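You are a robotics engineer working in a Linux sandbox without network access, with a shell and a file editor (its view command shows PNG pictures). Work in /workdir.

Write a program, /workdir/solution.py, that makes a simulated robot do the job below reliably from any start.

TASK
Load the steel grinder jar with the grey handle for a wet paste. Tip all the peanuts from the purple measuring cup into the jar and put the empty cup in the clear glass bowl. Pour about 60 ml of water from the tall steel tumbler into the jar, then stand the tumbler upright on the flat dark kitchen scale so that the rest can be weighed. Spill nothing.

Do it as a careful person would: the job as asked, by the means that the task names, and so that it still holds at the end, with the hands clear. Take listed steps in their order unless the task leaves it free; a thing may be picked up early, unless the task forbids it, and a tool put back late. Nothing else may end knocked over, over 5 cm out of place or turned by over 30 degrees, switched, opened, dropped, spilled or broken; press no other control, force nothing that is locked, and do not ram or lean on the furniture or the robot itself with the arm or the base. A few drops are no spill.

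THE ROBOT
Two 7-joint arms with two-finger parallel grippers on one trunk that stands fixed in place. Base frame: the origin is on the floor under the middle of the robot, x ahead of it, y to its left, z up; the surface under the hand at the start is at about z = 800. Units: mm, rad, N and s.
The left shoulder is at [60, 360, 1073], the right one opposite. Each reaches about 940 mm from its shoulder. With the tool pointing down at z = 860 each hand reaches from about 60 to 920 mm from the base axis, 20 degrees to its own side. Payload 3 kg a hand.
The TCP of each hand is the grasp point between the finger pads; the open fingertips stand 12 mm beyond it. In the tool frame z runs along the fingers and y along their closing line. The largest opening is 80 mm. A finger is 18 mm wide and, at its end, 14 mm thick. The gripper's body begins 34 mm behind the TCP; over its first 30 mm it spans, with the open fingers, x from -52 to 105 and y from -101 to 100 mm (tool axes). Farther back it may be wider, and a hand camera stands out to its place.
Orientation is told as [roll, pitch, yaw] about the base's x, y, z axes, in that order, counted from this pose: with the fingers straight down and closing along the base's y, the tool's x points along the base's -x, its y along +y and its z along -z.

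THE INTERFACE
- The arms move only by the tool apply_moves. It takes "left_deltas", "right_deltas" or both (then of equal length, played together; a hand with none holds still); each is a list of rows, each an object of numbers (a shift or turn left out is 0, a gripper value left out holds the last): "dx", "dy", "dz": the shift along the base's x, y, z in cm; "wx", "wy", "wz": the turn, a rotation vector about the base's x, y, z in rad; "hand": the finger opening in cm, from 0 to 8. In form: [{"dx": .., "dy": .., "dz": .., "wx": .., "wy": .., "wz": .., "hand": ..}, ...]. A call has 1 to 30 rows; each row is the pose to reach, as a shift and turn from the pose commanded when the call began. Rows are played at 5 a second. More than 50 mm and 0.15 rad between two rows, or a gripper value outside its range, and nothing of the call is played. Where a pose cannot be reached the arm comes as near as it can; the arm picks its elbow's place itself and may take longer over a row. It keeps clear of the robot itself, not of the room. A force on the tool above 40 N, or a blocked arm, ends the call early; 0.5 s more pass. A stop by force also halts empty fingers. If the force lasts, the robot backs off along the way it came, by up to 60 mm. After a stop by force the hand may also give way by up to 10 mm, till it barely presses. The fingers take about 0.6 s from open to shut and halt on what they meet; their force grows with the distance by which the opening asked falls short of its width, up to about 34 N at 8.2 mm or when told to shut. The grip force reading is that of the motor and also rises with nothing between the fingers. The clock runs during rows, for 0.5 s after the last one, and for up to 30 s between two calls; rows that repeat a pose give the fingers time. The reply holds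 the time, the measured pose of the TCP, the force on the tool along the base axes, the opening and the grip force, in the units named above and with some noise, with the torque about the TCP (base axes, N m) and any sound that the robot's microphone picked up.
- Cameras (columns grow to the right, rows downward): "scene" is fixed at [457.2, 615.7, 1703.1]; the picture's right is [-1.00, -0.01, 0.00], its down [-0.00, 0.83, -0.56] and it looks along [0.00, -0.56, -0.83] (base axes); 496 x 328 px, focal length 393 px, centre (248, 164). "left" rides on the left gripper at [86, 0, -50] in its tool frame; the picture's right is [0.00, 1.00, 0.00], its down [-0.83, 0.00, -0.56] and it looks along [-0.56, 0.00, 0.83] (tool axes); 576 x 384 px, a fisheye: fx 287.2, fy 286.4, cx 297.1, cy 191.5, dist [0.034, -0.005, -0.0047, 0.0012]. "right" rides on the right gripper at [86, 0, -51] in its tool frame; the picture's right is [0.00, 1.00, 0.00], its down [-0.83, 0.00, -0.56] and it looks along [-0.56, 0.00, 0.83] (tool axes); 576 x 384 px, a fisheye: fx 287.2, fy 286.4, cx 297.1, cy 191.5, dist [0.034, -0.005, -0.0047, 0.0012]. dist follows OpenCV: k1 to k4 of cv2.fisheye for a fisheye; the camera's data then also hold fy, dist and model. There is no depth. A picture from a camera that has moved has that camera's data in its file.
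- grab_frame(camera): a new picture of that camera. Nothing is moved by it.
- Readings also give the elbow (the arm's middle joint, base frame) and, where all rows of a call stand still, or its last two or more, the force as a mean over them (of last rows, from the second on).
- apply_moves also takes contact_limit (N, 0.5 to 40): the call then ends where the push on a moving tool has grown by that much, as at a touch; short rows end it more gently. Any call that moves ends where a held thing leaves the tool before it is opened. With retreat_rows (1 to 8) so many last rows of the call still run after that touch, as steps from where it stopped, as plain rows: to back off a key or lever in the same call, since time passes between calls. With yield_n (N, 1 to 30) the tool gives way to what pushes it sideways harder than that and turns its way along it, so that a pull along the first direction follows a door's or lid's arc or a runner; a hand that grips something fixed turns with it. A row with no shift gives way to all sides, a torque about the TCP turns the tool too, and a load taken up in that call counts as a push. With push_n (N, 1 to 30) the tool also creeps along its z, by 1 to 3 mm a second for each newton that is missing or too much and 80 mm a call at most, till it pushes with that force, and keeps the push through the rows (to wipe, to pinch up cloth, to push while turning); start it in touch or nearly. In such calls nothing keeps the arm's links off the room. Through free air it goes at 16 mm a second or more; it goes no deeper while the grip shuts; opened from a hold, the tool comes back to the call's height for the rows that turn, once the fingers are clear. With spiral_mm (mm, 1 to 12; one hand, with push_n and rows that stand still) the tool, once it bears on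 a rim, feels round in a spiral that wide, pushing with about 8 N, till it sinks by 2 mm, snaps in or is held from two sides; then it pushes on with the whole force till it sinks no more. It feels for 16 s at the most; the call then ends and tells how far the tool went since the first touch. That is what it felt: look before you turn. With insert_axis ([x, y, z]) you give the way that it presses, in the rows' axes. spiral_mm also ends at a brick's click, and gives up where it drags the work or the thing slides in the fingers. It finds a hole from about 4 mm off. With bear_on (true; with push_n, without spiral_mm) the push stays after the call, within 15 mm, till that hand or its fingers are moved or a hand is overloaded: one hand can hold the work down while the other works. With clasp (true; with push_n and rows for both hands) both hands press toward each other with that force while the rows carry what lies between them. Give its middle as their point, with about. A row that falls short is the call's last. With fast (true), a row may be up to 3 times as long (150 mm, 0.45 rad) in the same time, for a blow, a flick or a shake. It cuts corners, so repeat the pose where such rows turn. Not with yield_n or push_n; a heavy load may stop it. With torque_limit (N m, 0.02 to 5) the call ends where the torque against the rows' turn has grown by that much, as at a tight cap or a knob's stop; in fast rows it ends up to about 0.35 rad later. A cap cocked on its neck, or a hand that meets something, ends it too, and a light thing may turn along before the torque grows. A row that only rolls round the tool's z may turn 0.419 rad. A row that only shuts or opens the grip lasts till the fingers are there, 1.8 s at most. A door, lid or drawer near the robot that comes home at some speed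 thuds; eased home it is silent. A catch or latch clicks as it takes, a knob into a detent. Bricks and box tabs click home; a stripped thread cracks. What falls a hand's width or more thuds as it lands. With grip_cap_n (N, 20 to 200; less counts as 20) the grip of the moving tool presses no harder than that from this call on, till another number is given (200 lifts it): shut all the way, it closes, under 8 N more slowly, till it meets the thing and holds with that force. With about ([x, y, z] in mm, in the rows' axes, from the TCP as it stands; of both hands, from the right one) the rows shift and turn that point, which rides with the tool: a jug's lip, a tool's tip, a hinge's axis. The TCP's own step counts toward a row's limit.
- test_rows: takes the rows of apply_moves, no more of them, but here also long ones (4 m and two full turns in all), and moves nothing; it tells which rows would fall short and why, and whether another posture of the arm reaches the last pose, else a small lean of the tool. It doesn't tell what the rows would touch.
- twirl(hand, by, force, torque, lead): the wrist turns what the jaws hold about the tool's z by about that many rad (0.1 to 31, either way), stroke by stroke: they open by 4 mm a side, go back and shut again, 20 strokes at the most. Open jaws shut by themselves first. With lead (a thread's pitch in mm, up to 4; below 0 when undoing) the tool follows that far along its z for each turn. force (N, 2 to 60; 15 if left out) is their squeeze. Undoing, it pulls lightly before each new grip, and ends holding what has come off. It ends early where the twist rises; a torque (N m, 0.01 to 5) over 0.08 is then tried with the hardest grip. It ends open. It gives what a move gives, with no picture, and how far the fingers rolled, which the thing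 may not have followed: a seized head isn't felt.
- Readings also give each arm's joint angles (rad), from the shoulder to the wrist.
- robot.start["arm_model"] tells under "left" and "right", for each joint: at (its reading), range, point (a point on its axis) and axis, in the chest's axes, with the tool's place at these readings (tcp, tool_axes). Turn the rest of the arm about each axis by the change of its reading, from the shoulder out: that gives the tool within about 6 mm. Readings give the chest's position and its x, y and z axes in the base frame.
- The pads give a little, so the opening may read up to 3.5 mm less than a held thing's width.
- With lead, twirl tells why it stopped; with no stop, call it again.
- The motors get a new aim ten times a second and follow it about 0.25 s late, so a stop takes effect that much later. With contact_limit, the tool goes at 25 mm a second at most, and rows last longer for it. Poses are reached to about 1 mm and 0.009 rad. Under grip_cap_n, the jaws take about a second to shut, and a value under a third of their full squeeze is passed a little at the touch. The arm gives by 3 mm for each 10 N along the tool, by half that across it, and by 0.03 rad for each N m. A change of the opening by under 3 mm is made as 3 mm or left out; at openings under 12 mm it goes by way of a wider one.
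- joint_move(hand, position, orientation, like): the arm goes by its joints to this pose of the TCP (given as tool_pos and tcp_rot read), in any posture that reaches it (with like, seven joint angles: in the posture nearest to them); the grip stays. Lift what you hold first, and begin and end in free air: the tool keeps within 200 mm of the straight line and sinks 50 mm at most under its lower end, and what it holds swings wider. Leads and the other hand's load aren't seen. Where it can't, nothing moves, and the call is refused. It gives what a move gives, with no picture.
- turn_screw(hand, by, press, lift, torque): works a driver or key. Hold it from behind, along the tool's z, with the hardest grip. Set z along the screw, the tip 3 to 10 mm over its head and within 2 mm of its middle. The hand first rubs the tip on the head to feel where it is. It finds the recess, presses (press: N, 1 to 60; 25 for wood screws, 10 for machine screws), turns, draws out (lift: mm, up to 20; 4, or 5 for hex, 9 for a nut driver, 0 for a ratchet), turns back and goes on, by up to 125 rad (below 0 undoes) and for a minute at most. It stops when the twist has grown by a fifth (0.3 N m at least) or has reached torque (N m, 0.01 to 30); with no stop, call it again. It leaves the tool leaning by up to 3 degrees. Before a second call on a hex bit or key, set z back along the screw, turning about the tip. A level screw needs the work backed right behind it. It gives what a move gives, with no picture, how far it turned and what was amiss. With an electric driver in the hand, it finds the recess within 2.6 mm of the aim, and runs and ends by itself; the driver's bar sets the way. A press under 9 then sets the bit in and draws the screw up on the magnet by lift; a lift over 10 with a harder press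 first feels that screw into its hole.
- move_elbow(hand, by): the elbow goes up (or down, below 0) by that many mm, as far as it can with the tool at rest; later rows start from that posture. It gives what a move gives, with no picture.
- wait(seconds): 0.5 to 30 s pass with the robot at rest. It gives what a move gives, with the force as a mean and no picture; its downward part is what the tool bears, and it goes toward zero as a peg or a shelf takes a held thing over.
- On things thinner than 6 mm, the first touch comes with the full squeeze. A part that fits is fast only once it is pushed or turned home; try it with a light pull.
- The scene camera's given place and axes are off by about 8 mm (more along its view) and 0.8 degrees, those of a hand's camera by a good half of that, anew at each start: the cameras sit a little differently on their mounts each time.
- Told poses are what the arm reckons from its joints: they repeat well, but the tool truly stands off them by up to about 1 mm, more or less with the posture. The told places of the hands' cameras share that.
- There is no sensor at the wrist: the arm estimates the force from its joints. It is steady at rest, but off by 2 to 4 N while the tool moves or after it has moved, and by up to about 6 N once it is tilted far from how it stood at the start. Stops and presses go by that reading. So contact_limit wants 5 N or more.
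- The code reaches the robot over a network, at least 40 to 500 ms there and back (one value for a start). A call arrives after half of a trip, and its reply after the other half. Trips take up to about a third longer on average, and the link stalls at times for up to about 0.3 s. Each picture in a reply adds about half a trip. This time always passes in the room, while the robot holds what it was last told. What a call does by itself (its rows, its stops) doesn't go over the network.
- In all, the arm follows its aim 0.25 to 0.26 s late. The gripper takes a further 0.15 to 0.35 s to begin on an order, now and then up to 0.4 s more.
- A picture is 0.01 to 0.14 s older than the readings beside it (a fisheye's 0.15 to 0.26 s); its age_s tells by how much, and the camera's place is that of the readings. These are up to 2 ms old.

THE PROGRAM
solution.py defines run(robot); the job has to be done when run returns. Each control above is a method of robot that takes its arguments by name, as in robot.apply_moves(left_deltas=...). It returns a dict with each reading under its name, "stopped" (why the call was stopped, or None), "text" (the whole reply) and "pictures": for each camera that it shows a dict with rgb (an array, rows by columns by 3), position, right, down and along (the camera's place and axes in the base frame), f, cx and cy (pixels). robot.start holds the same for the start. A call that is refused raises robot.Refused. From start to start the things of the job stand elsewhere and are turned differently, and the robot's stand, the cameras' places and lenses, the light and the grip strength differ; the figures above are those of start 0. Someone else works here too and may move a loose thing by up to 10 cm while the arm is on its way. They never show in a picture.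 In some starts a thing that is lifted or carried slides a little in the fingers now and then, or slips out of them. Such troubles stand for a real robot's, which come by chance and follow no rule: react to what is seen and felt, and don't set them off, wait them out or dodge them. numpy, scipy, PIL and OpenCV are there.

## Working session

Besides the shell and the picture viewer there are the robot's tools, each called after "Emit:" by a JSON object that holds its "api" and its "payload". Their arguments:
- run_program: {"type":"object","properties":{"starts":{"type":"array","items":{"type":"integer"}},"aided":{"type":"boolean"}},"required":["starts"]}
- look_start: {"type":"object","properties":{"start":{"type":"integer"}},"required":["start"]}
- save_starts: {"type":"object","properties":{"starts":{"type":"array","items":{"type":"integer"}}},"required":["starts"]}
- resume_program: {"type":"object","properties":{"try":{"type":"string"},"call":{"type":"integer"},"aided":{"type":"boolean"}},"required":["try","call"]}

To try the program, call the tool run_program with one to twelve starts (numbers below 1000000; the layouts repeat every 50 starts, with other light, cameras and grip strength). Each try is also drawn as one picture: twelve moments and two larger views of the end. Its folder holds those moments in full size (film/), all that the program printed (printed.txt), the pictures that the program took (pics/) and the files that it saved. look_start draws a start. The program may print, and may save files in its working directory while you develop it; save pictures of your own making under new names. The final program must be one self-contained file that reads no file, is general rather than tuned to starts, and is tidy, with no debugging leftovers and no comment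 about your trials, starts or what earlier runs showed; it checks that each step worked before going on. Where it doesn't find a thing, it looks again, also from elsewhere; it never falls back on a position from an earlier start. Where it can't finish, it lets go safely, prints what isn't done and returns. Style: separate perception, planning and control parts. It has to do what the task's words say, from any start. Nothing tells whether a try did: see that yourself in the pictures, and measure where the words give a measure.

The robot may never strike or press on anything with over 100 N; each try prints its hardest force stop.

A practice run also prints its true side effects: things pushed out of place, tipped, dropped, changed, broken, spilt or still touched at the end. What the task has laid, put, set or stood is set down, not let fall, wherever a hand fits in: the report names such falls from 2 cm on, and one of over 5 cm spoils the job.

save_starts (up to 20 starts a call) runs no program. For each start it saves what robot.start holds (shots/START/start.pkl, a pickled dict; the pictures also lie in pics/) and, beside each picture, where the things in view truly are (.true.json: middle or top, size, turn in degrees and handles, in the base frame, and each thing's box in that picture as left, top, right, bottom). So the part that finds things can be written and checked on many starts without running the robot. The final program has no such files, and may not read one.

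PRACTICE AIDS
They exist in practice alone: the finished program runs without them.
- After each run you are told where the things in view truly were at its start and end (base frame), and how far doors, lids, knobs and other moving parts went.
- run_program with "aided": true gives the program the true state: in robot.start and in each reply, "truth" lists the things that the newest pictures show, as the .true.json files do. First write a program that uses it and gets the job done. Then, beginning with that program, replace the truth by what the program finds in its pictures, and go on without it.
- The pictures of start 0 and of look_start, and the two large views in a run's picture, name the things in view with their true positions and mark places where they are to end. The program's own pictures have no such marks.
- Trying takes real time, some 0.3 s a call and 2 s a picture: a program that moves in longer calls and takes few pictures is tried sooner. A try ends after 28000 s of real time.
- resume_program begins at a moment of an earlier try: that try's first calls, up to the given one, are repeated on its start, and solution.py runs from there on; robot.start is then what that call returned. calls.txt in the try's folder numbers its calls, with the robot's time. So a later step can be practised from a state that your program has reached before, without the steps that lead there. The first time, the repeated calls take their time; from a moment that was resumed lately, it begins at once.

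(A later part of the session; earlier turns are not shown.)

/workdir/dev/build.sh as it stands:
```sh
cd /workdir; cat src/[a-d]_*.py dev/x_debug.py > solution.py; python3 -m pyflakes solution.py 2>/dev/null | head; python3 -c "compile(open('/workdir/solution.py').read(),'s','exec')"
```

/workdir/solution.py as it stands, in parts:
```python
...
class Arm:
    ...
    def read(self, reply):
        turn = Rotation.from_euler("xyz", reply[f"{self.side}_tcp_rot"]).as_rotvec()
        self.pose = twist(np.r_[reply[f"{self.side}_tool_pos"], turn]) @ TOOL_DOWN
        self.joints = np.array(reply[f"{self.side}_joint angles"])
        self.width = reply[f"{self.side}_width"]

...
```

```bash
cd /workdir; cat src/d_control.py
```

```text
# ======================================================================================
# Control
# ======================================================================================

# Paces, in mm and rad a row
BRISK, STEADY, LIFT, SLOW, CREEP = (42, 0.13), (24, 0.1), (15, 0.08), (9, 0.05), (2, 0.02)
TASKS = {"cup": ["tipping the peanuts into the jar", "putting the cup in the bowl"],
         "tumbler": ["pouring the water into the jar", "standing the tumbler on the scale"]}


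class Setback(Exception):
    """A step did not go as planned; the job goes on from what is then seen and felt."""


class Missing(Setback):
    """A thing has to be sought on the whole table."""


class Failure(Exception):
    """The job cannot be finished."""


class Arm:
    """One arm with its gripper, its camera and its latest readings."""

    def __init__(self, robot, side, chain):
        self.robot, self.side, self.chain = robot, side, chain
        self.mount, self.white = np.zeros(6), None
        self.read(robot.start)
        self.aim = self.pose

    def read(self, reply):
        turn = Rotation.from_euler("xyz", reply[f"{self.side}_tcp_rot"]).as_rotvec()
        self.pose = twist(np.r_[reply[f"{self.side}_tool_pos"], turn]) @ TOOL_DOWN
        self.joints = np.array(reply[f"{self.side}_joint angles"])
        self.width = reply[f"{self.side}_width"]

    def play(self, poses, opening=None, **limits):
        """Play one call; tells whether it ran to its end."""
        rows = []
        for pose in poses:
            move, turn = difference(self.aim, pose)
            rows.append(dict(zip(("dx", "dy", "dz", "wx", "wy", "wz"), np.r_[move / 10, turn].tolist())))
            if opening is not None:
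                rows[-1]["hand"] = float(opening) / 10
        reply = self.robot.apply_moves(**{f"{self.side}_deltas": rows}, **limits)
        self.read(reply)
        move, turn = difference(self.pose, poses[-1])
        arrived = np.linalg.norm(move) < 6 and np.linalg.norm(turn) < 0.05
        self.aim = poses[-1] if arrived and not reply["stopped"] else self.pose
        if not arrived and not reply["stopped"]:
            self.chain.missed.append(poses[-1])
            raise Setback(f"the {self.side} arm fell short of its aim")
        return not reply["stopped"]

    def move(self, poses, pace, opening=None):
        for rows in timed_rows([self.aim, *poses], *pace):
            if not self.play(rows, opening):
                raise Setback(f"the {self.side} arm was stopped")

    def feel(self, pose, pace, limit):
        """Move toward a pose until something is touched; tells whether that happened."""
        return not all(self.play(rows, contact_limit=limit) for rows in timed_rows([self.aim, pose], *pace))

    def set_opening(self, opening):
        self.play([self.aim] * 2, opening)

    def rise(self, height, pace):
        if self.aim[2, 3] < height - 1:
            self.move([shift(z=height - self.aim[2, 3]) @ self.aim], pace)

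    def take_posture(self, posture):
        """Bring the empty hand to a posture, by way of a height at which it can swing freely."""
        goal = self.chain.forward(posture[None])[0][0]
        high = self.chain.aloft(goal)
        for pose in straight(goal, high, 12):
            posture = self.chain.step(posture[None], pose[None])[0][0]
        if np.abs(posture - self.joints).max() > 0.02:
            self.rise(CARRY_HEIGHT, STEADY)
            if self.aim[2, 3] < JUMP_HEIGHT - 5:
                self.move([self.chain.aloft(self.aim)], BRISK)
            orientation = Rotation.from_matrix((high @ TOOL_DOWN)[:3, :3]).as_euler("xyz")
            self.read(self.robot.joint_move(hand=self.side, position=high[:3, 3].tolist(),
                                            orientation=orientation.tolist(), like=posture.tolist()))
            self.aim = self.pose
            if distance(self.pose, high) > 10:
                raise Setback(f"the {self.side} arm did not reach its posture")
        if distance(self.aim, goal) > 5 or self.width < OPEN - 4:
            self.move([goal], BRISK, OPEN)

    def look(self):
        self.read(self.robot.wait(seconds=0.7))
        picture = self.robot.grab_frame(camera=self.side)["pictures"][self.side]
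        view = View(picture, self.pose, self.width, self.mount, self.white)
        self.white = view.white
        return view


class Job:
    """The steps of the job, with what is known of the things and of the vessel in the hand."""

    def __init__(self, robot):
        chest = shift(*robot.start["chest position"])
        chest[:3, :3] = np.transpose(robot.start["chest axes"])
        self.chains = {side: Chain(robot.start["arm_model"][side], chest) for side in ("right", "left")}
        self.arms = {side: Arm(robot, side, chain) for side, chain in self.chains.items()}
        self.arm = self.arms["left"]  # the one at work; the other rests aside
        self.calibrated = set()
        self.things = {}
        self.steps = {name: [pour_options, goal_options] for name in ("cup", "tumbler")}
        self.name = "cup"  # the vessel whose turn it is
        self.grip = None
        self.trail = []  # the tool's poses at carrying height since the vessel was picked up
        self.way_in = []  # its poses in the motion under way
        self.first_volume = None

    @property
    def vessel(self):
        return self.arm.aim @ np.linalg.inv(self.grip.pose)

    def carry(self, poses, pace):
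        self.arm.move(list(np.array(poses) @ self.grip.pose), pace)

    def travel(self, transit, path):
        """Carry the vessel to the start of a path, and keep note of the way back."""
        self.way_in = [self.arm.aim, *(transit @ self.grip.pose)]
        self.carry(transit, STEADY)
        self.trail += self.way_in
        self.way_in = [self.arm.aim, *(shift(z=8) @ path[1:] @ self.grip.pose)]

    def change_to(self, side):
        if self.arm.side != side:
            self.arm.take_posture(self.arm.chain.rest)
            self.arm = self.arms[side]

    # ---- looking

    def survey(self):
        """Look over the table with both empty hands, from other places if something is missing."""
        wanted = [name for name in SURFACE if self.steps.get(name) != []]
        views, found = [], {}
        for offset in ((0, 0), (30, -110), (-70, 110)):
            for side, arm in self.arms.items():
                self.change_to(side)
                first, *others = survey_poses(arm.chain.side, *offset)
                arm.take_posture(arm.chain.solve(first[None])[0][0])
                own = [arm.look()]
                for pose in others:
                    arm.move([pose], BRISK)
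                    own.append(arm.look())
                mount = arm.mount if side in self.calibrated else calibrate(own, arm.mount)
                if mount is not None:
                    arm.mount = mount
                    self.calibrated.add(side)
                    views += own
            if len(self.calibrated) == len(self.arms):
                found.update({name: locate(name, views) for name in wanted if found.get(name) is None})
                if all(pose is not None for pose in found.values()):
                    self.things = found
                    return
        raise Failure("did not find the " + ", ".join(name for name in wanted if found.get(name) is None))

    def beside_vessel(self, view):
        return view.without(self.name, self.vessel) if self.grip else view

    def seek(self, name):
        """Look for a thing from several places around the hand; tells whether it was found."""
        home, views, pose = self.arm.aim, [], None
        for viewpoint in Planner(self.chains, self.things).viewpoints(self.arm.side, self.arm.joints, home):
            self.arm.move([viewpoint], STEADY)
            views.append(self.beside_vessel(self.arm.look()))
            self.arm.move([home], STEADY)
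            pose = locate(name, views, self.things[name])
            if pose is not None:
                self.things[name] = pose
                break
        return pose is not None

    def take_stock(self, target):
        """From carrying height, see whether the things and the held vessel are still as planned."""
        view = self.arm.look()
        before = dict(self.things)
        slid = self.grip and self.check_hold(view)
        view = self.beside_vessel(view)
        for name in before:
            if self.grip and name == self.name:
                continue
            pose, gone = confirm(name, view, before[name])
            if name == target and pose is not None:
                self.things[name] = pose
            elif (gone or name == target) and not self.seek(name) and name == target:
                raise Missing(f"the {name} is not where it was")
        changed = [name for name in before if differ(name, before[name], self.things[name], 14)]
        if changed or slid:
            raise Setback(f"the {changed[0]} has been moved" if changed else f"the {self.name} has slid")

    def check_hold(self, view):
        """Take note of how the vessel sits in the fingers; tells whether it has slid far."""
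        if not self.holding():
            raise Setback("the fingers are empty")
        if not self.grip.pours:
            return False
        expected = view.tool @ np.linalg.inv(self.grip.pose)
        pose = held_pose(self.name, view, expected)
        if pose is None:
            raise Setback(f"the {self.name} does not show in the fingers")
        if differ(self.name, expected, pose, 4):
            self.grip = replace(self.grip, pose=np.linalg.inv(pose) @ view.tool)
        return differ(self.name, expected, pose, 8)

    def holding(self):
        return self.grip is not None and self.arm.width > self.grip.width - 12

    # ---- picking up and setting down

    def pick_up(self):
        name = self.name
        pick, only_to_turn = Planner(self.chains, self.things).best_pick(name, self.steps[name])
        if pick is None:
            raise Failure(f"found no safe way to handle the {name}")
        self.change_to(pick.side)
        arm, grip = self.arm, pick.grip
        arm.take_posture(pick.posture)
        self.take_stock(name)

        def grasp():
            place = self.things[name]
            return standing(*place[:2, 3], heading(place if name == "cup" else pick.vessel)) @ grip.pose

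        def aim_anew():
            pose = confirm(name, arm.look().with_fingers(), self.things[name])[0]
            if pose is None:
                raise Setback(f"the {name} is no longer under the hand")
            self.things[name] = pose

        arm.move([shift(z=58) @ grasp()], STEADY)
        aim_anew()
        arm.move([shift(z=42) @ grasp()], SLOW)
        if arm.feel(grasp(), (5, 0.02), 9):
            raise Setback(f"the hand met something on its way down to the {name}")
        arm.set_opening(0)
        if abs(arm.width - grip.width) > 6:
            arm.set_opening(OPEN)
            raise Setback(f"the fingers did not close on the {name}")
        self.grip = replace(grip, pours=not only_to_turn)
        self.trail = [raised(self.vessel) @ grip.pose]
        self.way_in = self.trail[:]
        arm.move(self.way_in, LIFT)

    def set_down(self, path, beyond=5.0):
        """Lower the vessel along a path, and so far beyond it, until it touches, and let go."""
        end = path[-1]
        self.carry([*path[:3], shift(z=45) @ end], STEADY)
        if self.check_hold(self.arm.look()):
            raise Setback(f"the {self.name} has slid")
        self.carry([shift(z=12) @ end], SLOW)
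        for _ in range(3):
            self.arm.feel(shift(z=-beyond) @ end @ self.grip.pose, CREEP, 5)
            if self.vessel[2, 3] < end[2, 3] + 5:
                break
        self.things[self.name] = standing(*end[:2, 3], heading(end))
        self.let_go()

    def let_go(self):
        self.arm.set_opening(min(self.grip.width + 13, OPEN))
        self.grip = None
        self.arm.rise(self.arm.aim[2, 3] + 100, LIFT)

    def put_back(self, planner):
        """Stand the vessel on the table again, if possible turned so that it can be taken in a better way."""
        options = set_down_options(self.grip, *planner.regrasp_places(self.name, self.steps[self.name]),
                                   surface_points(self.things, [self.name]))
        route = planner.route(self.arm.side, self.arm.joints, self.vessel, self.grip, options, 0.3)
        transit, path = (route.transit, route.path) if route else self.way_home()
        self.travel(transit, path)
        self.take_stock(None)
        self.set_down(path)

    def way_home(self):
        """The carries since the vessel was picked up, backward, and its path down to the table."""
        transit = np.array(self.trail[::-1]) @ np.linalg.inv(self.grip.pose)
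        return transit, raised(transit[-1], np.array([CARRY_HEIGHT] * 3 + [TABLE]))

    def put_away(self, route):
        goal = GOAL[self.name]
        planned = self.things[goal]
        self.take_stock(goal)
        path = shift(*difference(planned, self.things[goal])[0]) @ route.path
        self.set_down(path, 5.0 if goal == "scale" else 0.0)
        for _ in range(3):
            view = self.arm.look()
            if cup_shows_in(view, self.things[goal]) if goal == "bowl" else tumbler_shows_at(view, path[-1]):
                return
            self.arm.rise(self.arm.aim[2, 3] + 25, LIFT)
        raise Missing(f"the {self.name} does not show in its place")

    # ---- pouring

    def tilt(self, way, start, end, pace):
        tilts = np.linspace(start, end, 2 + int(abs(end - start) / (4 * DEG)))
        self.carry(pour_poses(self.name, self.things["jar"], way, tilts), pace)

    def check_before_flow(self):
        view = self.arm.look()
        if self.check_hold(view):
            raise Setback(f"the {self.name} has slid")
        if confirm("jar", self.beside_vessel(view), self.things["jar"])[1]:
            raise Setback("the jar is no longer under the lip")

    def pour_peanuts(self, way):
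        safe, full = SWING_TILT["cup"], FULL_TILT["cup"]
        self.tilt(way, 0, safe, LIFT)
        self.check_before_flow()
        self.tilt(way, safe, full, SLOW)
        self.carry(pour_poses("cup", self.things["jar"], way, full - np.tile([7, 0], 2) * DEG), BRISK)
        self.tilt(way, full, 0, STEADY)
        view = self.arm.look()
        self.check_hold(view)
        if peanuts_show(view, self.vessel):
            raise Setback("there are still peanuts in the cup")

    def water_left(self):
        for _ in range(3):
            view = self.arm.look()
            measured = measure_water(view, self.vessel)
            if measured:
                self.grip = replace(self.grip, pose=np.linalg.inv(measured[0]) @ view.tool)
                return measured[1]
            self.arm.rise(self.arm.aim[2, 3] + 12, SLOW)
        raise Setback("the water's level does not show")

    def pour_water(self, way):
        """Tilt to where the tumbler holds just what is to stay in it, measure, and top up."""
        volume = self.water_left()
        if self.first_volume is None:
            self.first_volume = volume
        rest = max(self.first_volume - DOSE, water_kept(FULL_TILT["tumbler"]) + 1)
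        end = min(tilt_that_keeps(rest - LAG), FULL_TILT["tumbler"])
        for _ in range(4):
            if volume < rest + 6:
                break
            safe = max(tilt_that_keeps(volume) - 7 * DEG, 0)
            self.tilt(way, 0, safe, (12, 4 * DEG))
            self.check_before_flow()
            stroke = water_stroke(safe, end)
            if not self.arm.play(pour_poses("tumbler", self.things["jar"], way, stroke) @ self.grip.pose):
                raise Setback("the pour was stopped")
            self.tilt(way, stroke[-1], 0, (12, 4 * DEG))
            volume = self.water_left()
            end = min(end + tilt_that_keeps(rest) - tilt_that_keeps(volume - LAG / 2), FULL_TILT["tumbler"])
        print(f"Poured {self.first_volume - volume:.0f} ml of water.")
        if self.first_volume - volume < DOSE - 10:
            raise Failure("too little water came out")

    # ---- the whole job

    def advance(self):
        """Do the next thing that the vessel needs."""
        steps = self.steps[self.name]
        if not self.things:
            return self.survey()
        if not self.grip and steps == [goal_options] and at_goal(self.name, self.things):
            del self.things[self.name]
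            return steps.pop(0)
        if not self.grip:
            return self.pick_up()
        planner = Planner(self.chains, self.things)
        route = self.grip.pours and planner.route(self.arm.side, self.arm.joints, self.vessel, self.grip,
                                                  steps[0](self.name, self.grip, self.things), 0.3)
        if not route:
            return self.put_back(planner)
        self.travel(route.transit, route.path)
        if steps[0] is goal_options:
            return self.put_away(route)
        self.take_stock("jar")
        (self.pour_peanuts if self.name == "cup" else self.pour_water)(route.way)
        steps.pop(0)
        return self.carry([raised(self.vessel)], STEADY)

    def recover(self, start_afresh):
        """Come back to carrying height; a vessel that is still held goes back the way it came."""
        if self.holding():
            reached = pose_gap(np.array(self.way_in), self.arm.pose).argmin()
            self.arm.move(self.way_in[reached::-1], LIFT)
            if start_afresh:
                self.grip = replace(self.grip, pours=False)
                self.put_back(Planner(self.chains, self.things))
        elif self.grip:
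            print(f"The {self.name} has slipped out of the fingers.")
            self.things[self.name] = standing(*self.vessel[:2, 3], heading(self.vessel))
            above, self.grip = raised(self.vessel) @ self.grip.pose, None
            self.arm.move([above], LIFT)
            self.arm.set_opening(OPEN)
            start_afresh = not self.seek(self.name)
        else:
            self.arm.rise(CARRY_HEIGHT + 40, LIFT)
        if start_afresh:
            self.things = {}

    def work(self):
        setback, in_a_row = None, 0
        for _ in range(50):
            if not self.steps["cup"]:
                self.name = "tumbler"
            if not self.steps[self.name]:
                return
            try:
                if setback:
                    self.recover(isinstance(setback, Missing) or in_a_row % 4 == 0)
                self.advance()
                setback, in_a_row = None, 0
            except (Setback, self.arm.robot.Refused) as error:
                print(f"Trying anew: {error}.")
                setback, in_a_row = error, in_a_row + 1
        raise Failure("too many setbacks")

    def finish(self):
        """Stand whatever is still held where it was picked up, and take the hand clear."""
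        if self.holding():
            self.recover(False)
            transit, path = self.way_home()
            self.carry([*transit, shift(z=25) @ path[-1]], LIFT)
            self.arm.feel(shift(z=-10) @ path[-1] @ self.grip.pose, CREEP, 6)
            self.let_go()
        self.arm.take_posture(self.arm.chain.rest)


def run(robot):
    job = Job(robot)
    try:
        job.work()
    except Failure as error:
        print(f"Stopping: {error}.")
    finally:
        try:
            job.finish()
        except (Setback, robot.Refused) as error:
            print(f"Could not take the hand clear: {error}.")
    undone = [task for name, tasks in TASKS.items() for task in tasks[len(tasks) - len(job.steps[name]):]]
    print("Not done: " + "; ".join(undone) + "." if undone else "The job is done.")
```

```bash
cd /workdir; cat src/b_perception.py; cat dev/x_debug.py
```

```text
# ======================================================================================
# Perception
# ======================================================================================

WHOLE_TABLE = np.array([(170.0, -720.0), (1030.0, 580.0)])


def blur(image, sigma):
    return cv2.GaussianBlur(np.asarray(image, np.float32), (0, 0), sigma)


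def plane_grid(low, high, z, step):
    x, y = np.meshgrid(*(np.arange(a, b + step / 2, step) for a, b in zip(low, high)), indexing="ij")
    return np.stack([x, y, np.full(x.shape, z)], -1)


class View:
    """A picture of a hand's fisheye camera.

    `mount` corrects the camera's told pose. `white` is the colour that the camera gives to the
    hand's white parts; if it is not known yet, it is taken from this picture.
    """

    def __init__(self, picture, tool, opening, mount, white):
        axes = Rotation.from_matrix(np.transpose([picture[key] for key in ("right", "down", "along")]))
        self.told = twist(np.r_[picture["position"], axes.as_rotvec()])
        self.pose, self.tool = self.told @ twist(mount), tool
        self.focal = np.array([picture["f"], picture["fy"]])
        self.centre = np.array([picture["cx"], picture["cy"]])
        self.distortion = np.r_[picture["dist"][::-1], 1.0]
        self.size = picture["rgb"].shape[1::-1]
        self.boxes = hand_boxes(opening)
        self.boxes[4] += [[-3], [3]]
        self.clear = self.past(self.boxes[:5])
        rgb = np.asarray(picture["rgb"], np.float32)
        self.white = self.hand_colour(rgb) if white is None else white
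        red, green, blue = np.moveaxis(rgb * self.white.mean() / self.white, -1, 0)
        self.grey = (red + green + blue) / 3
        self.purple = np.clip(((blue - green) / (blue + green + 20) - 0.06) / 0.25, 0, 1) * (red > green - 3)
        self.tan = blur((np.minimum(red, green) - blue) / (green + blue + 20), 1.5)

    def hand_colour(self, rgb):
        hand = rgb[(self.past([]) - self.clear > 0.9) & (rgb.max(-1) < 250)]
        return np.median(hand[hand.sum(1) >= np.percentile(hand.sum(1), 70)], 0) + 1

    def project(self, points):
        local = (points - self.pose[:3, 3]) @ self.pose[:3, :3]
        off_axis = np.hypot(local[..., 0], local[..., 1]) + 1e-9
        angle = np.minimum(np.arctan2(off_axis, local[..., 2]), 1.5)
        scale = angle * np.polyval(self.distortion, angle ** 2) / off_axis
        return local[..., :2] * scale[..., None] * self.focal + self.centre

    def rays(self, pixels):
        flat = (pixels - self.centre) / self.focal
        angle = radius = np.linalg.norm(flat, axis=-1, keepdims=True) + 1e-9
        for _ in range(4):
            angle = radius / np.polyval(self.distortion, angle ** 2)
        return np.concatenate([flat * np.sin(angle) / radius, np.cos(angle)], -1) @ self.pose[:3, :3].T

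    def on_table(self, pixels):
        rays = self.rays(pixels)
        return self.pose[:2, 3] + rays[:, :2] * (TABLE - self.pose[2, 3]) / rays[:, 2:]

    def sample(self, points, *images):
        pixels = self.project(points).astype(np.float32).reshape(len(points), -1, 2)
        return [cv2.remap(image, pixels, None, cv2.INTER_LINEAR).reshape(points.shape[:-1]) for image in images]

    def past(self, boxes):
        """1 where the picture shows the room, 0 at its border and on these boxes of the hand."""
        pixels = np.stack(np.meshgrid(*(np.arange(1.5, count, 4) for count in self.size)), -1)
        origin = (self.pose[:3, 3] - self.tool[:3, 3]) @ self.tool[:3, :3]
        rays = self.rays(pixels) @ self.tool[:3, :3] + 1e-12
        clear = np.linalg.norm(pixels - self.centre, axis=-1) < 1.06 * self.focal[0]
        for box in boxes:
            reach = (box[:, None, None] - origin) / rays
            clear &= np.maximum(reach.min(0).max(-1), 0) > reach.max(0).min(-1)
        clear[[0, -1]] = clear[:, [0, -1]] = False
        return cv2.resize(clear.astype(np.float32), self.size)

    def with_fingers(self):
        """This view with the fingers left in, for a vessel that shows in front of them."""
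        view = copy(self)
        view.clear = self.past(self.boxes[4:5])
        return view

    def without(self, name, pose):
        """This view without the part that a held vessel covers."""
        view = copy(self)
        view.clear = self.clear.copy()
        radius, height = RIM[name]
        parts = [np.vstack([ring(radius + (5 if name == "cup" else 2.5), height, 36), ring(radius, 0, 36)])]
        if name == "cup":
            parts.append(lattice(range(-100, -10, 20), (-21, 21), (HANDLE_HEIGHT,)))
        for part in parts:
            cv2.fillConvexPoly(view.clear, cv2.convexHull(self.project(apply(pose, part)).astype(np.int32)), 0)
        return view


def table_matches(first, second, reach):
    """Pixels of two views that show the same bits of the table's grain."""
    step, half = 1.4, 14
    grid = plane_grid(*WHOLE_TABLE, TABLE, step)
    grains, usable = [], True
    for view in (first, second):
        grey, clear = view.sample(grid, np.log(view.grey + 10), view.clear)
        grains.append(blur(grey, 0.8) - blur(grey, 4))
        usable &= ndimage.minimum_filter(clear, 2 * half + 9) > 0.9
    far = half + reach
    pairs = []
    for i, j in product(*(range(far, size - far, 16) for size in usable.shape)):
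        if not usable[i, j]:
            continue
        fit = cv2.matchTemplate(grains[1][i - far:i + far + 1, j - far:j + far + 1],
                                grains[0][i - half:i + half + 1, j - half:j + half + 1], cv2.TM_CCOEFF_NORMED)
        u, v = np.unravel_index(fit.argmax(), fit.shape)
        if fit[u, v] > 0.65 and 0 < min(u, v) and max(u, v) < 2 * reach:
            offset = [u + peak_offset(*fit[u - 1:u + 2, v]) - reach, v + peak_offset(*fit[u, v - 1:v + 2]) - reach, 0]
            pairs.append([grid[i, j], grid[i, j] + step * np.array(offset)])
    pairs = np.reshape(pairs, (-1, 2, 3))
    return first.project(pairs[:, 0]), second.project(pairs[:, 1])


def peak_offset(before, top, after):
    return 0.5 * (before - after) / np.minimum(before - 2 * top + after, -1e-9)


def calibrate(views, mount):
    """The mount correction with which the views of one camera agree on the table, or None."""
    spread = np.array([4, 4, 4, 0.008, 0.008, 0.008])

    def misfit(trial, matches):
        for view in views:
            view.pose = view.told @ twist(trial)
        return np.concatenate([(a.on_table(in_a) - b.on_table(in_b)).ravel() for a, b, (in_a, in_b) in matches]
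                              + [0.3 * trial / spread])

    for reach in (16, 4):
        matches = [(a, b, table_matches(a, b, reach)) for a, b in combinations(views, 2)]
        fit = least_squares(misfit, mount, x_scale=spread, loss="soft_l1", f_scale=0.3, args=(matches,))
        mount = fit.x
    return mount if np.sum(np.abs(misfit(mount, matches)) < 0.7) > 100 else None


def box_depth(x, y, half_x, half_y):
    return np.minimum(half_x - np.abs(x), half_y - np.abs(y))


def appearance(name, view, grid, step):
    """Maps, over a level plane, of the traits that mark a thing, and of how well they are seen."""
    offset = grid - view.pose[:3, 3]
    height = max(-offset[0, 0, 2], 1.0)
    pixel_size = (offset ** 2).sum(-1) / (height * view.focal[0])
    image = view.purple if name == "cup" else view.grey
    plane, clear = view.sample(grid, blur(image, min(0.35 * step * view.focal[0] / height, 2.5)), view.clear)
    steep = np.linalg.norm(offset, axis=-1) < 2.5 * height
    weight = ndimage.minimum_filter(clear, 5) * np.clip((3.6 - pixel_size) / 1.5, 0, 2) * steep

    def relative(values):
        return values / max(np.percentile(values[weight > 0], 70) if weight.any() else 0, 0.1)

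    if name == "cup":
        return [plane], weight
    if name == "scale":
        grain = blur(np.abs(blur(plane, 0.5) - blur(plane, 1.2)), 1.0)
        return [np.clip(1.7 - 4.5 * relative(grain), 0, 1)], weight
    slope_x, slope_y = np.gradient(np.log(plane + 25))
    slope = slope_x + 1j * slope_y
    edge_direction = ndimage.gaussian_filter(slope ** 2, 0.8) / (blur(np.abs(slope) ** 2, 0.8) + 0.06 ** 2)
    return [edge_direction, np.clip(2 * relative(plane) - 1.3, 0, 1)], weight


def template(name, around, yaw):
    """Regions around a turned thing, each with a trait and the factor by which it speaks for the thing."""
    x, y, _ = np.moveaxis(around @ turn_z(yaw)[:3, :3], -1, 0)
    radius = np.hypot(x, y)
    if name == "scale":
        depth = box_depth(x, y, *SCALE_HALF)
        printed = np.maximum(box_depth(x + 83, y + 15, 16, 48), box_depth(x - 92, y, 6, 23))
        return [((depth > 7) & (depth < 28) & (printed < -6), 0, 1),
                ((depth < 1) & (depth > -18) | (printed > 0), 0, -1)]
    if name == "cup":
        depth = np.maximum(RIM[name][0] - radius, box_depth(x + 58, y, 38, handle_half_width(x)))
        return [((depth > 0) & (depth < 4.5), 0, 1), ((depth < -3) & (depth > -10), 0, -0.8)]
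    regions = [(np.abs(radius - RIM[name][0]) < 1.6, 0, np.exp(-2j * (np.arctan2(y, x) + yaw)))]
    if name == "tumbler":
        regions.append(((radius > 18) & (radius < 32), 1, -0.8))
    return regions


def search(name, views, area, yaws):
    """The pose within an area that fits a standing thing best, its score and its share in view."""
    step, size, level = {"cup": (2.0, 55, 33), "scale": (3.0, 56, SCALE_HEIGHT), "tumbler": (1.5, 50, 94),
                         "jar": (1.5, 42, 102), "bowl": (2.0, 52, 87)}[name]
    grid = plane_grid(area[0] - size * step, area[1] + size * step, TABLE + level, step)
    traits, weights = map(np.array, zip(*(appearance(name, view, grid, step) for view in views)))
    seen = np.minimum(weights.sum(0), 1)
    traits = (traits * weights[:, None]).sum(0) / np.maximum(weights.sum(0), 1)
    around = plane_grid([-size * step] * 2, [size * step] * 2, 0, step)
    best = None, -np.inf, 0
    for yaw in yaws:
        score, shares = 0, []
        for region, trait, factor in template(name, around, yaw):
            share = signal.correlate(seen, region / region.sum(), "valid", "fft")
            total = signal.correlate(traits[trait], np.conj(factor) * region / region.sum(), "valid", "fft")
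            score += total.real / (share + 0.02 if shares else np.maximum(0.75 * share + 0.25, 0.5))
            shares.append(share)
        peak = np.unravel_index(score.argmax(), score.shape)
        if score[peak] > best[1]:
            best = standing(*grid[size:, size:][peak][:2], yaw), score[peak], shares[0][peak]
    return best


def rim_contour(radius, z, count=90):
    return ring(radius, z, count), ring(1, 0, count)


def cup_contour():
    angle = np.arange(-130, 131, 5) * DEG
    spout = np.abs(angle) < 30 * DEG
    facing = np.where(spout, np.sign(angle) * 30 * DEG, angle)
    radius = RIM["cup"][0] / np.cos(np.where(spout, 30 * DEG - np.abs(angle), 0))
    rows = [(r * np.cos(a), r * np.sin(a), 34.3, np.cos(f), np.sin(f), 0) for r, a, f in zip(radius, angle, facing)]
    rows += [(x, side * handle_half_width(x), 32.5, -0.07, side, 0) for x, side in product(range(-84, -26, 3), (-1, 1))]
    rows += [(x, y, 32.5, -1, 0, 0) for x, y in product((-43.3, -96.2), range(-5, 6, 2))]
    return np.hsplit(np.array(rows), 2)


CONTOUR = {"cup": cup_contour(), "tumbler": rim_contour(34.3, 94.4, 240),
           "jar": rim_contour(*RIM["jar"]), "bowl": rim_contour(*RIM["bowl"])}


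def edge_profiles(view, image, points, normals, reach):
    """The image's slope across a contour, and which of the contour's points are in the clear."""
    offsets = np.linspace(-reach, reach, 41)
    profile, clear = view.sample(points[:, None] + offsets[:, None] * normals[:, None], image, view.clear)
    return ndimage.gaussian_filter1d(profile, max(1, 8 / reach), order=1), offsets, clear[:, 8:-8].min(1) > 0.9


def strongest(response, offsets):
    peak = response[:, 1:-1].argmax(1) + 1
    around = np.take_along_axis(response, peak[:, None] + [-1, 0, 1], 1).T
    return offsets[peak] + np.clip(peak_offset(*around), -1, 1) * (offsets[1] - offsets[0])


def edge_rays(name, view, pose, reach):
    """Rays to the edges that a view shows near a thing's contour."""
    points, normals = CONTOUR[name]
    places, across = apply(pose, points), normals @ pose[:3, :3].T
    image = {"cup": -view.purple, "tumbler": -1 / (view.grey + 25)}.get(name, np.sqrt(view.grey))
    response, offsets, seen = edge_profiles(view, image, places, across, reach)
    if name == "tumbler":
        response = ndimage.gaussian_filter1d(response, 2.5, axis=0, mode="wrap")
    elif name != "cup":
        response = ndimage.gaussian_filter1d(np.abs(response), 35 / reach)
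    rays = places + strongest(response, offsets)[:, None] * across - view.pose[:3, 3]
    seen &= -rays @ pose[:3, 2] > 0.5 * np.linalg.norm(rays, axis=1)
    return np.stack(np.broadcast_arrays(points, normals, view.pose[:3, 3], rays))[:, seen]


def refine(name, views, pose_of, spread, reaches):
    """Fit a contour to the edges in the views.

    `pose_of` makes a pose of values that are expected within `spread` of zero. Gives the pose,
    the share of the contour that is in view, and the share of that which lies on an edge.
    """
    spread = np.array(spread, float)

    def misfit(values, points, normals, origins, rays):
        inverse = np.linalg.inv(pose_of(values))
        origins, rays = apply(inverse, origins), rays @ inverse[:3, :3].T
        hits = origins + rays * (points[:, 2:] - origins[:, 2:]) / rays[:, 2:]
        return np.r_[((hits - points) * normals).sum(1), 0.5 * values / spread]

    values = np.zeros(len(spread))
    for reach in reaches:
        edges = np.concatenate([edge_rays(name, view, pose_of(values), reach) for view in views], 1)
        fit = least_squares(misfit, values, x_scale=spread, loss="cauchy", f_scale=reach / 8, args=tuple(edges))
        values = fit.x
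    on_edge = np.abs(fit.fun[:-len(spread)]) < reaches[-1] / 4
    return pose_of(values), len(on_edge) / len(CONTOUR[name][0]), on_edge.sum() / max(len(on_edge), 1)


def jar_with_handle(views, jar):
    """The jar turned toward the pale bar that is the top of its handle, if that shows."""
    yaws = np.arange(0, 360, 3) * DEG
    points = apply(jar @ turn_z(yaws), lattice(range(64, 101, 4), (-14.5, -6, 6, 14.5), (110,)))
    total = count = 0
    for view in views:
        grey, clear = view.sample(points.reshape(len(yaws), -1, 4, 3), np.log(view.grey + 25), view.clear)
        seen = clear.min(-1) > 0.9
        contrast = grey[..., 1:3].min(-1) - grey[..., ::3].max(-1)
        total += (np.clip(contrast, -0.1, 0.3) * seen).sum(1)
        count += seen.sum(1)
    score = total / (count + 5)
    return jar @ turn_z(yaws[score.argmax()]) if score.max() > 0.08 else None


def standing_fit(name, views, coarse):
    if name not in CONTOUR:
        return coarse
    spread = (5, 5, 0.1 if name == "cup" else 1e-4)
    return refine(name, views, lambda v: coarse @ shift(*v[:2]) @ turn_z(v[2]), spread, (9, 6, 5))[0]


def yaw_range(name, middle, most):
    return middle + np.arange(-most, most + 1, 6) * DEG if name in ("cup", "scale") else [middle]


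def locate(name, views, last=None):
    """The pose of a standing thing, sought around where it last was or else anywhere, or None."""
    area = WHOLE_TABLE if last is None else last[:2, 3] + [[-130], [130]]
    pose, score, _ = search(name, views, area, yaw_range(name, 0, 180))
    DBG.append((name,'locate',score))
    if score < (0.58 if name in ("jar", "scale") else 0.47):
        return None
    pose = standing_fit(name, views, pose)
    return jar_with_handle(views, pose) if name == "jar" else pose


def confirm(name, view, last):
    """The thing's pose if it shows about where it last was, else None; and whether it is gone."""
    pose, score, seen = search(name, [view], last[:2, 3] + [[-9], [9]], yaw_range(name, heading(last), 6))
    DBG.append((name,'confirm',score,seen))
    if score < 0.45:
        return None, seen > 0.6 and score < 0.35
    return standing_fit(name, [view], pose), False


def held_pose(name, view, expected):
    """The pose of a vessel that may have slid between the pads, or None if it does not show."""
    view = view.with_fingers()
    in_tool = np.linalg.inv(view.tool) @ expected
    spread = (5, 1, 5) + (0.1 if name == "cup" else 1e-4,) * 3

    def pose_of(values):
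        return view.tool @ twist(values) @ in_tool

    for reaches in ((4, 2.5, 2.5), (14, 9, 6, 4, 2.5)):
        pose, seen, fits = refine(name, [view], pose_of, spread, reaches)
        DBG.append((seen,fits))
        if seen > 0.4 and fits > 0.55:
            return pose
    return None


def water_disc(view, tumbler, pitches):
    """The tumbler's pose and the water's level in it, from the pale disc of the surface.

    The disc's size tells the level, and its place within the rim how far the tumbler leans.
    """
    height = RIM["tumbler"][1]
    outward = ring(1, 0, 120)
    image = -np.log(view.grey + 10)

    def pitched(pitch):
        return tumbler @ shift(z=height) @ turn_y(pitch) @ shift(z=-height)

    def edges(level, pitch, reach):
        pose = pitched(pitch)
        points = outward * inner_radius(level)
        points[:, 2] = level - points @ pose[2, :3] / pose[2, 2]
        response, offsets, seen = edge_profiles(view, image, apply(pose, points), outward @ pose[:3, :3].T, reach)
        to_camera = (np.linalg.inv(pose) @ view.pose)[:3, 3] - points
        at_rim = points + to_camera * (height - points[:, 2:]) / to_camera[:, 2:]
        seen &= np.hypot(at_rim[:, 0], at_rim[:, 1]) < inner_radius(height) - 3
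        return response[seen], offsets, outward[seen], to_camera[:, 2].mean()

    def support(guess):
        response = edges(*guess, 3.0)[0]
        return np.clip(response[:, 13:28].max(1), 0, 0.04).sum() / max(len(response), 50)

    level, pitch = max(product(np.arange(8.0, 86.0, 2.5), pitches), key=support)
    for reach in (3.0, 2.0, 2.0, 2.0):
        response, offsets, normals, depth = edges(level, pitch, reach)
        if len(normals) < 30:
            return None
        found = strongest(response, offsets)
        fit = least_squares(lambda x: normals[:, :2] @ x[:2] + x[2] - found, np.zeros(3), loss="cauchy", f_scale=0.2)
        pitch -= fit.x[0] / max(height - level, 15)
        level = np.clip(level + fit.x[2] / (WALL_SLOPE + inner_radius(level) / depth), 4, 90)
    DBG.append(np.mean(np.abs(fit.fun) < 0.4))
    return (pitched(pitch), level) if np.mean(np.abs(fit.fun) < 0.4) > 0.6 else None


def measure_water(view, tumbler):
    """The pose of the held, upright tumbler and the volume of its water, or None."""
    for pitches in (np.arange(-14, 15, 2) * DEG, [0.0]):
        tumbler = held_pose("tumbler", view, tumbler)
        disc = None if tumbler is None else water_disc(view.with_fingers(), tumbler, pitches)
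        if disc is None:
            return None
        tumbler, level = disc
    return tumbler, water_volume(level)


def peanuts_show(view, cup):
    """Whether anything of a peanut's colour and of some size is seen within the cup's rim."""
    disc = plane_grid((-26, -26), (26, 26), RIM["cup"][1], 1.0)
    tan = view.sample(apply(cup, disc), view.tan)[0]
    DBG.append(np.sum((tan > 0.02) & (np.hypot(disc[..., 0], disc[..., 1]) < 25)))
    return np.sum((tan > 0.02) & (np.hypot(disc[..., 0], disc[..., 1]) < 25)) > 12


def cup_shows_in(view, bowl):
    floor = plane_grid((-70, -70), (70, 70), 35.0, 2.0)
    purple = view.sample(apply(bowl, floor), view.purple)[0]
    return 4 * purple[np.hypot(floor[..., 0], floor[..., 1]) < 70].sum() > 1500


def tumbler_shows_at(view, place):
    pose = held_pose("tumbler", view, place)
    return pose is not None and distance(pose, place) < 20
DBG=[]


# ---------------------------------------------------------------- practice-only recording
import pickle,sys,time,traceback
np.set_printoptions(precision=2,suppress=True,linewidth=220)
REC=[];TR={};LOG=open('log.txt','w');NOW=[0]
def log(*a): print('%6.1f'%NOW[0],*a,file=LOG,flush=True)
def fmt(x):
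    if isinstance(x,np.ndarray) and x.shape==(4,4): return '<%.1f %.1f %.1f yaw %.1f tilt %.1f>'%(*x[:3,3],heading(x)/DEG,np.arccos(np.clip(x[2,2],-1,1))/DEG*(1 if x[2,0]<=0 else -1))
    if isinstance(x,(tuple,list)): return '('+', '.join(map(fmt,x))+')'
    if isinstance(x,(float,np.floating)): return '%.2f'%x
    if isinstance(x,Grip): return 'Grip L%.0f lean%.0f'%(-x.pose[0,3],np.arccos(-x.pose[2,2])/DEG)
    if isinstance(x,Pick): return 'Pick %s %.1f %s %s %s'%(x.side,x.cost,fmt(x.vessel),fmt(x.grip),x.posture)
    if isinstance(x,Route): return 'Route %.1f %s %s'%(x.cost,fmt(x.way if x.way.ndim==2 else np.r_[x.way[:3]/DEG,x.way[9:].mean()]),x.posture)
    return str(x)
def traced(f,n):
    def g(*a,**k):
        top=sys._getframe(1).f_code.co_name not in('rehearsed','best_pick','measure_water')
        if top: DBG.clear()
        r=f(*a,**k)
        if top: log(n,[x for x in a if isinstance(x,str)],fmt(r),fmt(DBG),'rel '+fmt(np.linalg.inv(a[2])@r) if n=='held_pose' and r is not None else '')
        return r
    return g
for n in('locate','confirm','held_pose','measure_water','peanuts_show','cup_shows_in','calibrate'): globals()[n]=traced(globals()[n],n)
for n in('best_pick','route'): setattr(Planner,n,traced(getattr(Planner,n),n))
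class Spy:
    def __init__(s,r): s.r=r;s.start=r.start;s.Refused=r.Refused
    def __getattr__(s,n):
        def call(**k):
            rep=getattr(s.r,n)(**k);NOW[0]=rep.get('time_s',NOW[0])
            f=sys._getframe(1);a=f.f_locals.get('self');names=[]
            while f and f.f_code.co_name not in('work','advance','run'): names.append(f.f_code.co_name);f=f.f_back
            if n=='grab_frame':
                TR.update({t['name']:t for t in rep.get('truth',[])})
                REC.append(dict(tag='s' if names[1]=='survey' else names[1],side=a.side,picture=rep['pictures'][a.side],tool=a.pose,width=a.width,truth=dict(TR),mount=a.mount,things=dict(JOB[0].things),grip=JOB[0].grip and JOB[0].grip.pose,name=JOB[0].name))
                log('PIC',len(REC)-1,names[1:],*[(t['centre'],t['yaw'],t['tilt']) for t in rep.get('truth',[]) if JOB[0].name in t['name'].split()])
            elif n!='wait':
                d=a.side
                log(' ','<'.join(x for x in names if x not in('play','move','carry','<genexpr>')),d[0],rep[d+'_tool_pos'],'w',rep[d+'_width'],'F',rep[d+'_contact_force'],'q',np.array(rep[d+'_joint angles']),rep['stopped'] or '',*[l[:300] for l in rep['text'].split('\n') if 'reach' in l or 'sound' in l or 'heard' in l])
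            return rep
        return call
JOB=[];_init=Job.__init__
def init(s,r): _init(s,r);JOB.append(s)
Job.__init__=init
_run=run
def run(robot):
    t0=time.time()
    try: _run(Spy(robot))
    finally:
        pickle.dump(REC,open('rec.pkl','wb'));log('real',time.time()-t0)
INS=[]
def inspect(job,raw,scale=False):
    job.change_to('left');a=job.arm
    P=[shift(650,y,TABLE+300)@turn_z(-90*DEG)@leaning(34*DEG) for y in (270,30,-170)]
    a.take_posture(a.chain.solve(P[0][None])[0][0])
    if scale: P.append(shift(*np.maximum(job.things['scale'][:2,3]-[75,0],[330,0]),TABLE+200)@turn_z(-90*DEG)@leaning(34*DEG))
    for p in P:
        a.move([p],BRISK);a.read(raw.wait(seconds=0.7));INS.append(dict(picture=raw.grab_frame(camera='left')['pictures']['left'],tool=a.pose,width=a.width,mount=a.mount))
        pickle.dump(INS,open('ins.pkl','wb'))
_survey=Job.survey
def survey(self):
    _survey(self)
    if not INS: inspect(self,self.arm.robot.r)
Job.survey=survey
_finish=Job.finish
def finish(self):
    _finish(self)
    try: inspect(self,self.arm.robot.r,True);self.arm.take_posture(self.arm.chain.rest)
    except Exception as e: log('inspect failed',e)
Job.finish=finish
```

```bash
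cd /workdir; sed -i "s/('rehearsed','best_pick','measure_water')/('rehearse','best_pick','measure_water')/" dev/x_debug.py; sleep 420; cat /tmp/bash_jobs.1000/8fcf4aedd016/rc; cat /tmp/a.txt /tmp/b.txt; cat dev/tp.py
```

```text
0
0 | l lean36 yaw-0 c0.3 pour[105, 0, 0, 0]1.0 goal1.0 | l lean34 yaw-0 c0.0 pour[60, 0, 0, 0]0.2 goal0.2 67s
1 | l lean36 yaw-0 c0.3 pour[105, 20, 100, 21]7.1 goal0.9 | l lean34 yaw-0 c0.0 pour[60, 0, 0, 0]0.3 goal0.2 89s
2 | l lean0 yaw180 c0.0 table5.3 | r lean36 yaw-0 c0.5 pour[255, 0, -100, 0]1.5 goal2.3 | l lean34 yaw-0 c0.0 pour[60, 0, 0, 1]0.3 goal0.2 182s
3 | l lean36 yaw-0 c0.3 pour[105, 0, 100, 6]3.3 table1.5 | r lean28 yaw-0 c0.1 goal0.9 | l lean34 yaw-0 c0.0 pour[255, 0, 0, 0]0.5 goal0.2 105s
4 | l lean36 yaw-0 c0.3 pour[105, 0, 0, 0]1.1 table1.7 | r lean28 yaw-0 c0.1 goal1.0 | l lean34 yaw-0 c0.0 pour[60, 0, 0, 0]0.2 goal0.2 87s
5 | l lean28 yaw-0 c0.1 pour[105, 0, 100, 6]3.3 goal0.8 | l lean34 yaw-0 c0.0 pour[75, 20, 0, 0]1.6 goal0.2 72s
6 | r lean36 yaw-0 c0.4 pour[270, -20, -100, 16]7.0 goal1.2 | l lean34 yaw-0 c0.0 pour[60, 40, 0, 0]4.6 goal0.2 78s
7 | r lean36 yaw-0 c0.3 pour[240, 0, -100, 0]1.3 goal2.0 | r lean34 yaw-0 c0.0 pour[330, 0, 0, 0]0.8 goal0.1 70s
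8 | l lean0 yaw180 c0.0 table4.6 | r lean28 yaw-0 c0.4 pour[240, 0, -100, 10]2.7 goal1.1 | l lean34 yaw-0 c0.0 pour[60, 0, 0, 0]0.3 goal0.2 156s
9 | l lean36 yaw-0 c0.3 pour[105, 0, 100, 0]1.8 goal1.8 | l lean34 yaw-0 c0.0 pour[60, 20, 0, 0]1.9 goal0.2 66s
10 | r lean0 yaw155 c0.5 table2.5 | l lean36 yaw-0 c0.3 pour[120, 0, 0, 0]0.8 goal0.9 | l lean34 yaw-0 c0.0 pour[60, 0, 0, 0]0.3 goal0.2 143s
11 | l lean18 yaw-0 c0.0 table6.1 | r lean36 yaw-0 c1.0 pour[240, 0, -100, 4]1.9 goal2.1 | r lean34 yaw-0 c0.0 pour[300, -20, 0, 0]1.2 goal0.1 172s
12 | l lean36 yaw-0 c0.5 pour[105, 20, 100, 16]7.1 table1.5 | r lean28 yaw-0 c0.1 goal0.9 | l lean34 yaw-0 c0.0 pour[75, 20, 0, 0]2.3 goal0.4 103s
13 | l lean28 yaw-20 c0.5 pour[120, -20, 100, 10]3.2 goal0.8 | l lean34 yaw-0 c0.0 pour[60, 0, 0, 1]0.3 goal0.2 28s
14 | l lean28 yaw20 c0.7 pour[120, 20, 100, 9]2.8 goal0.8 | l lean34 yaw-0 c0.0 pour[60, 0, 0, 0]0.3 goal0.2 72s
15 | l lean36 yaw-0 c0.4 pour[105, 0, 100, 4]1.6 table1.8 | r lean28 yaw-0 c0.1 goal1.1 | l lean34 yaw-0 c0.0 pour[60, 0, 0, 0]0.2 goal0.2 99s
16 | l lean36 yaw-0 c0.4 pour[120, 0, 100, 0]1.1 goal1.3 | l lean34 yaw-0 c0.0 pour[60, 0, 0, 0]0.3 goal0.2 73s
17 | l lean36 yaw-0 c0.3 pour[105, 0, 100, 0]1.3 goal1.6 | r lean34 yaw-0 c0.0 pour[300, 0, 0, 0]0.2 goal0.1 34s
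18 | l lean28 yaw20 c0.6 pour[120, 20, 100, 10]4.1 goal0.8 | l lean34 yaw-0 c0.0 pour[75, 0, 0, 0]0.3 goal0.2 49s
19 | l lean36 yaw-0 c0.3 pour[120, 0, 100, 4]1.6 goal0.9 | l lean34 yaw-0 c0.0 pour[75, 0, 0, 0]0.3 goal0.2 70s
from lib import *
C=mkchains()
def desc(pk):
    g=pk.grip.pose;return '%s lean%.0f yaw%.0f c%.1f'%(pk.side[0],np.arccos(-g[2,2])/DEG,heading(g@leaning(0))/DEG,pk.cost)
def sim(T):
    T=dict(T);out=[]
    for name in ('cup','tumbler'):
        steps=[pour_options,goal_options]
        for att in range(4):
            P=Planner(C,T);pk,turn=P.best_pick(name,steps)
            if pk is None: out.append('NOPICK');break
            out.append('| '+desc(pk));q=pk.posture;st=raised(pk.vessel)
            while steps and not turn:
                r=P.route(pk.side,q,st,pk.grip,P.options(steps[0],name,pk.grip),0.3)
                if not r: break
                out.append(('pour%s'%np.r_[r.way[:3]/DEG,r.way[9:].mean()].round().astype(int).tolist() if steps[0] is pour_options else 'goal')+'%.1f'%r.cost);q=r.posture;st=r.path[0];steps=steps[1:]
            if not steps: break
            r=P.route(pk.side,q,st,pk.grip,set_down_options(pk.grip,*P.regrasp_places(name,steps),surface_points(T,[name])),0.3)
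            if not r: out.append('NOTABLE');break
            T[name]=r.way;out.append('table%.1f'%r.cost)
        else: out.append('LOOP')
        if name=='cup': T['cup']=T['bowl']
    return ' '.join(out)
def randlay(rng):
    L=[layout(s) for s in range(20)]
    while True:
        base=L[rng.integers(20)]['scale'];T={'scale':base}
        for n in ('jar','bowl','tumbler','cup'):
            l=L[rng.integers(20)];p=l[n][:2,3]-l['scale'][:2,3]+base[:2,3]+rng.uniform(-20,20,2)
            T[n]=standing(*p,rng.uniform(0,6.28))
        if rng.random()<.5:
            n=rng.choice(['jar','bowl','tumbler','cup']);a=rng.uniform(0,6.28);T[n]=shift(*(rng.uniform(40,100)*np.array([np.cos(a),np.sin(a)])))@T[n]
        if min(T[n][0,3]-r for n,r in(('cup',30),('tumbler',36),('bowl',60)))<base[0,3]-140: continue
        ok=all(np.linalg.norm(apply(T[a],SURFACE[a])[:,None,:2]-apply(T[b],SURFACE[b])[None,:,:2],axis=-1).min()>25 and distance(T[a],T[b])>90 for a,b in combinations(T,2))
        if ok: return T
if __name__=='__main__':
  for s in range(int(sys.argv[1]),int(sys.argv[2])):
    T=layout(s) if s<20 else randlay(np.random.default_rng(s));t0=time.time()
    print(s,sim(T),'%.0fs'%(time.time()-t0),flush=True)
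```

```bash
cd /workdir; sh dev/build.sh; python3 -c "import ast;ast.parse(open('solution.py').read())"; cat dev/sp.py; cat dev/lg.sh
```

```text
"before/after difference on the table's plane: crops of every new speck, and the scale's display"
from lib import *
import re
rows=[]
for d in sorted(sum((glob.glob(f'/workdir/runs/{a}*') for a in sys.argv[1:]),[])):
    try: R=pickle.load(open(d+'/ins.pkl','rb'))
    except Exception as e: print(d,e);continue
    if len(R)<6: print(d,'incomplete');continue
    V=[mkview(r,r['mount']) for r in R];I=[np.asarray(r['picture']['rgb'],np.uint8)[...,::-1].copy() for r in R]
    crops=[]
    for k in range(3):
        va,vb=V[k],V[k+3]
        px=np.stack(np.meshgrid(np.arange(576.),np.arange(384.)),-1)
        P=np.c_[vb.on_table(px.reshape(-1,2)),np.full(576*384,TABLE)].reshape(384,576,3)
        mp=va.project(P).astype(np.float32)
        A=cv2.remap(I[k],mp,None,cv2.INTER_CUBIC)
        a,b=[blur(x.mean(-1),0.9) for x in (A,I[k+3])]
        ok=ndimage.minimum_filter((vb.clear>.9)&(cv2.remap(va.clear,mp,None,1)>.9),13)
        # brighter than anything near it before
        df=np.log(b+20)-np.log(ndimage.maximum_filter(a,3)+20);d0=np.log(b+20)-np.log(a+20)
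        df-=cv2.resize(ndimage.median_filter(d0[::2,::2],11),(576,384));df*=ok
        lab,n=ndimage.label(ndimage.binary_dilation(df>.07,iterations=2))
        for j,sl in enumerate(ndimage.find_objects(lab)):
            m=lab[sl]==j+1;size=(df[sl]*m>.07).sum();pk=(df[sl]*m).max()
            if max(m.shape)>30 or size<3 or pk<.12: continue
            y,x=[(s.start+s.stop)//2 for s in sl]
            around=np.abs(d0[max(y-12,0):y+12,max(x-12,0):x+12]);busy=np.percentile(around-np.median(around),85)
            if busy>.12: continue
            pk/=1+(np.log(a[max(y-5,0):y+6,max(x-5,0):x+6]+20).std()/.1)**4
            cr=lambda im:cv2.resize(cv2.getRectSubPix(im,(28,28),(x,y)),(56,56),interpolation=cv2.INTER_CUBIC)
            crops.append((pk*min(size,20),np.vstack([cr(A),cr(I[k+3])]),(k,*P[y,x,:2].astype(int).tolist())))
    crops.sort(key=lambda c:-c[0])
    row=np.zeros((116,580,3),np.uint8)
    if len(I)>6:
        T=truth_things(rec(d.split('/')[-1])[-1]['truth']).get('scale',rec(d.split('/')[-1])[-1]['things']['scale'])
        G=apply(T,plane_grid((-110,-37),(-54,38),18,.5))[::-1,::-1]
        row[:112,:150]=cv2.remap(I[6],V[6].project(G).astype(np.float32),None,cv2.INTER_CUBIC)[:112,:150]
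    for i,c in enumerate(crops[:7]): row[:112,155+i*60:211+i*60]=c[1]
    cv2.putText(row,d.split('/')[-1],(2,12),0,.45,(0,255,255),1)
    rows.append(row);L=open(d+'/log.txt').read()
    print(d.split('/')[-1],[re.sub(r'\s+',' ',x) for x in re.findall(r"route \['.*Route \S+ \[([^\]]*)\]",L)],re.findall(r'measure_water.*?>, ([\d.]+)',L),[c[2] for c in crops[:3]])
if len(rows)%2: rows.append(rows[0]*0)
cv2.imwrite('/tmp/m1.png',np.vstack([np.hstack(rows[i:i+2]) for i in range(0,len(rows),2)]))
grep -v -E "confirm|take_posture|survey" /workdir/runs/$1/log.txt | sed -E 's/ q \[[^]]*\]//' | cut -c1-${2:-170}
```

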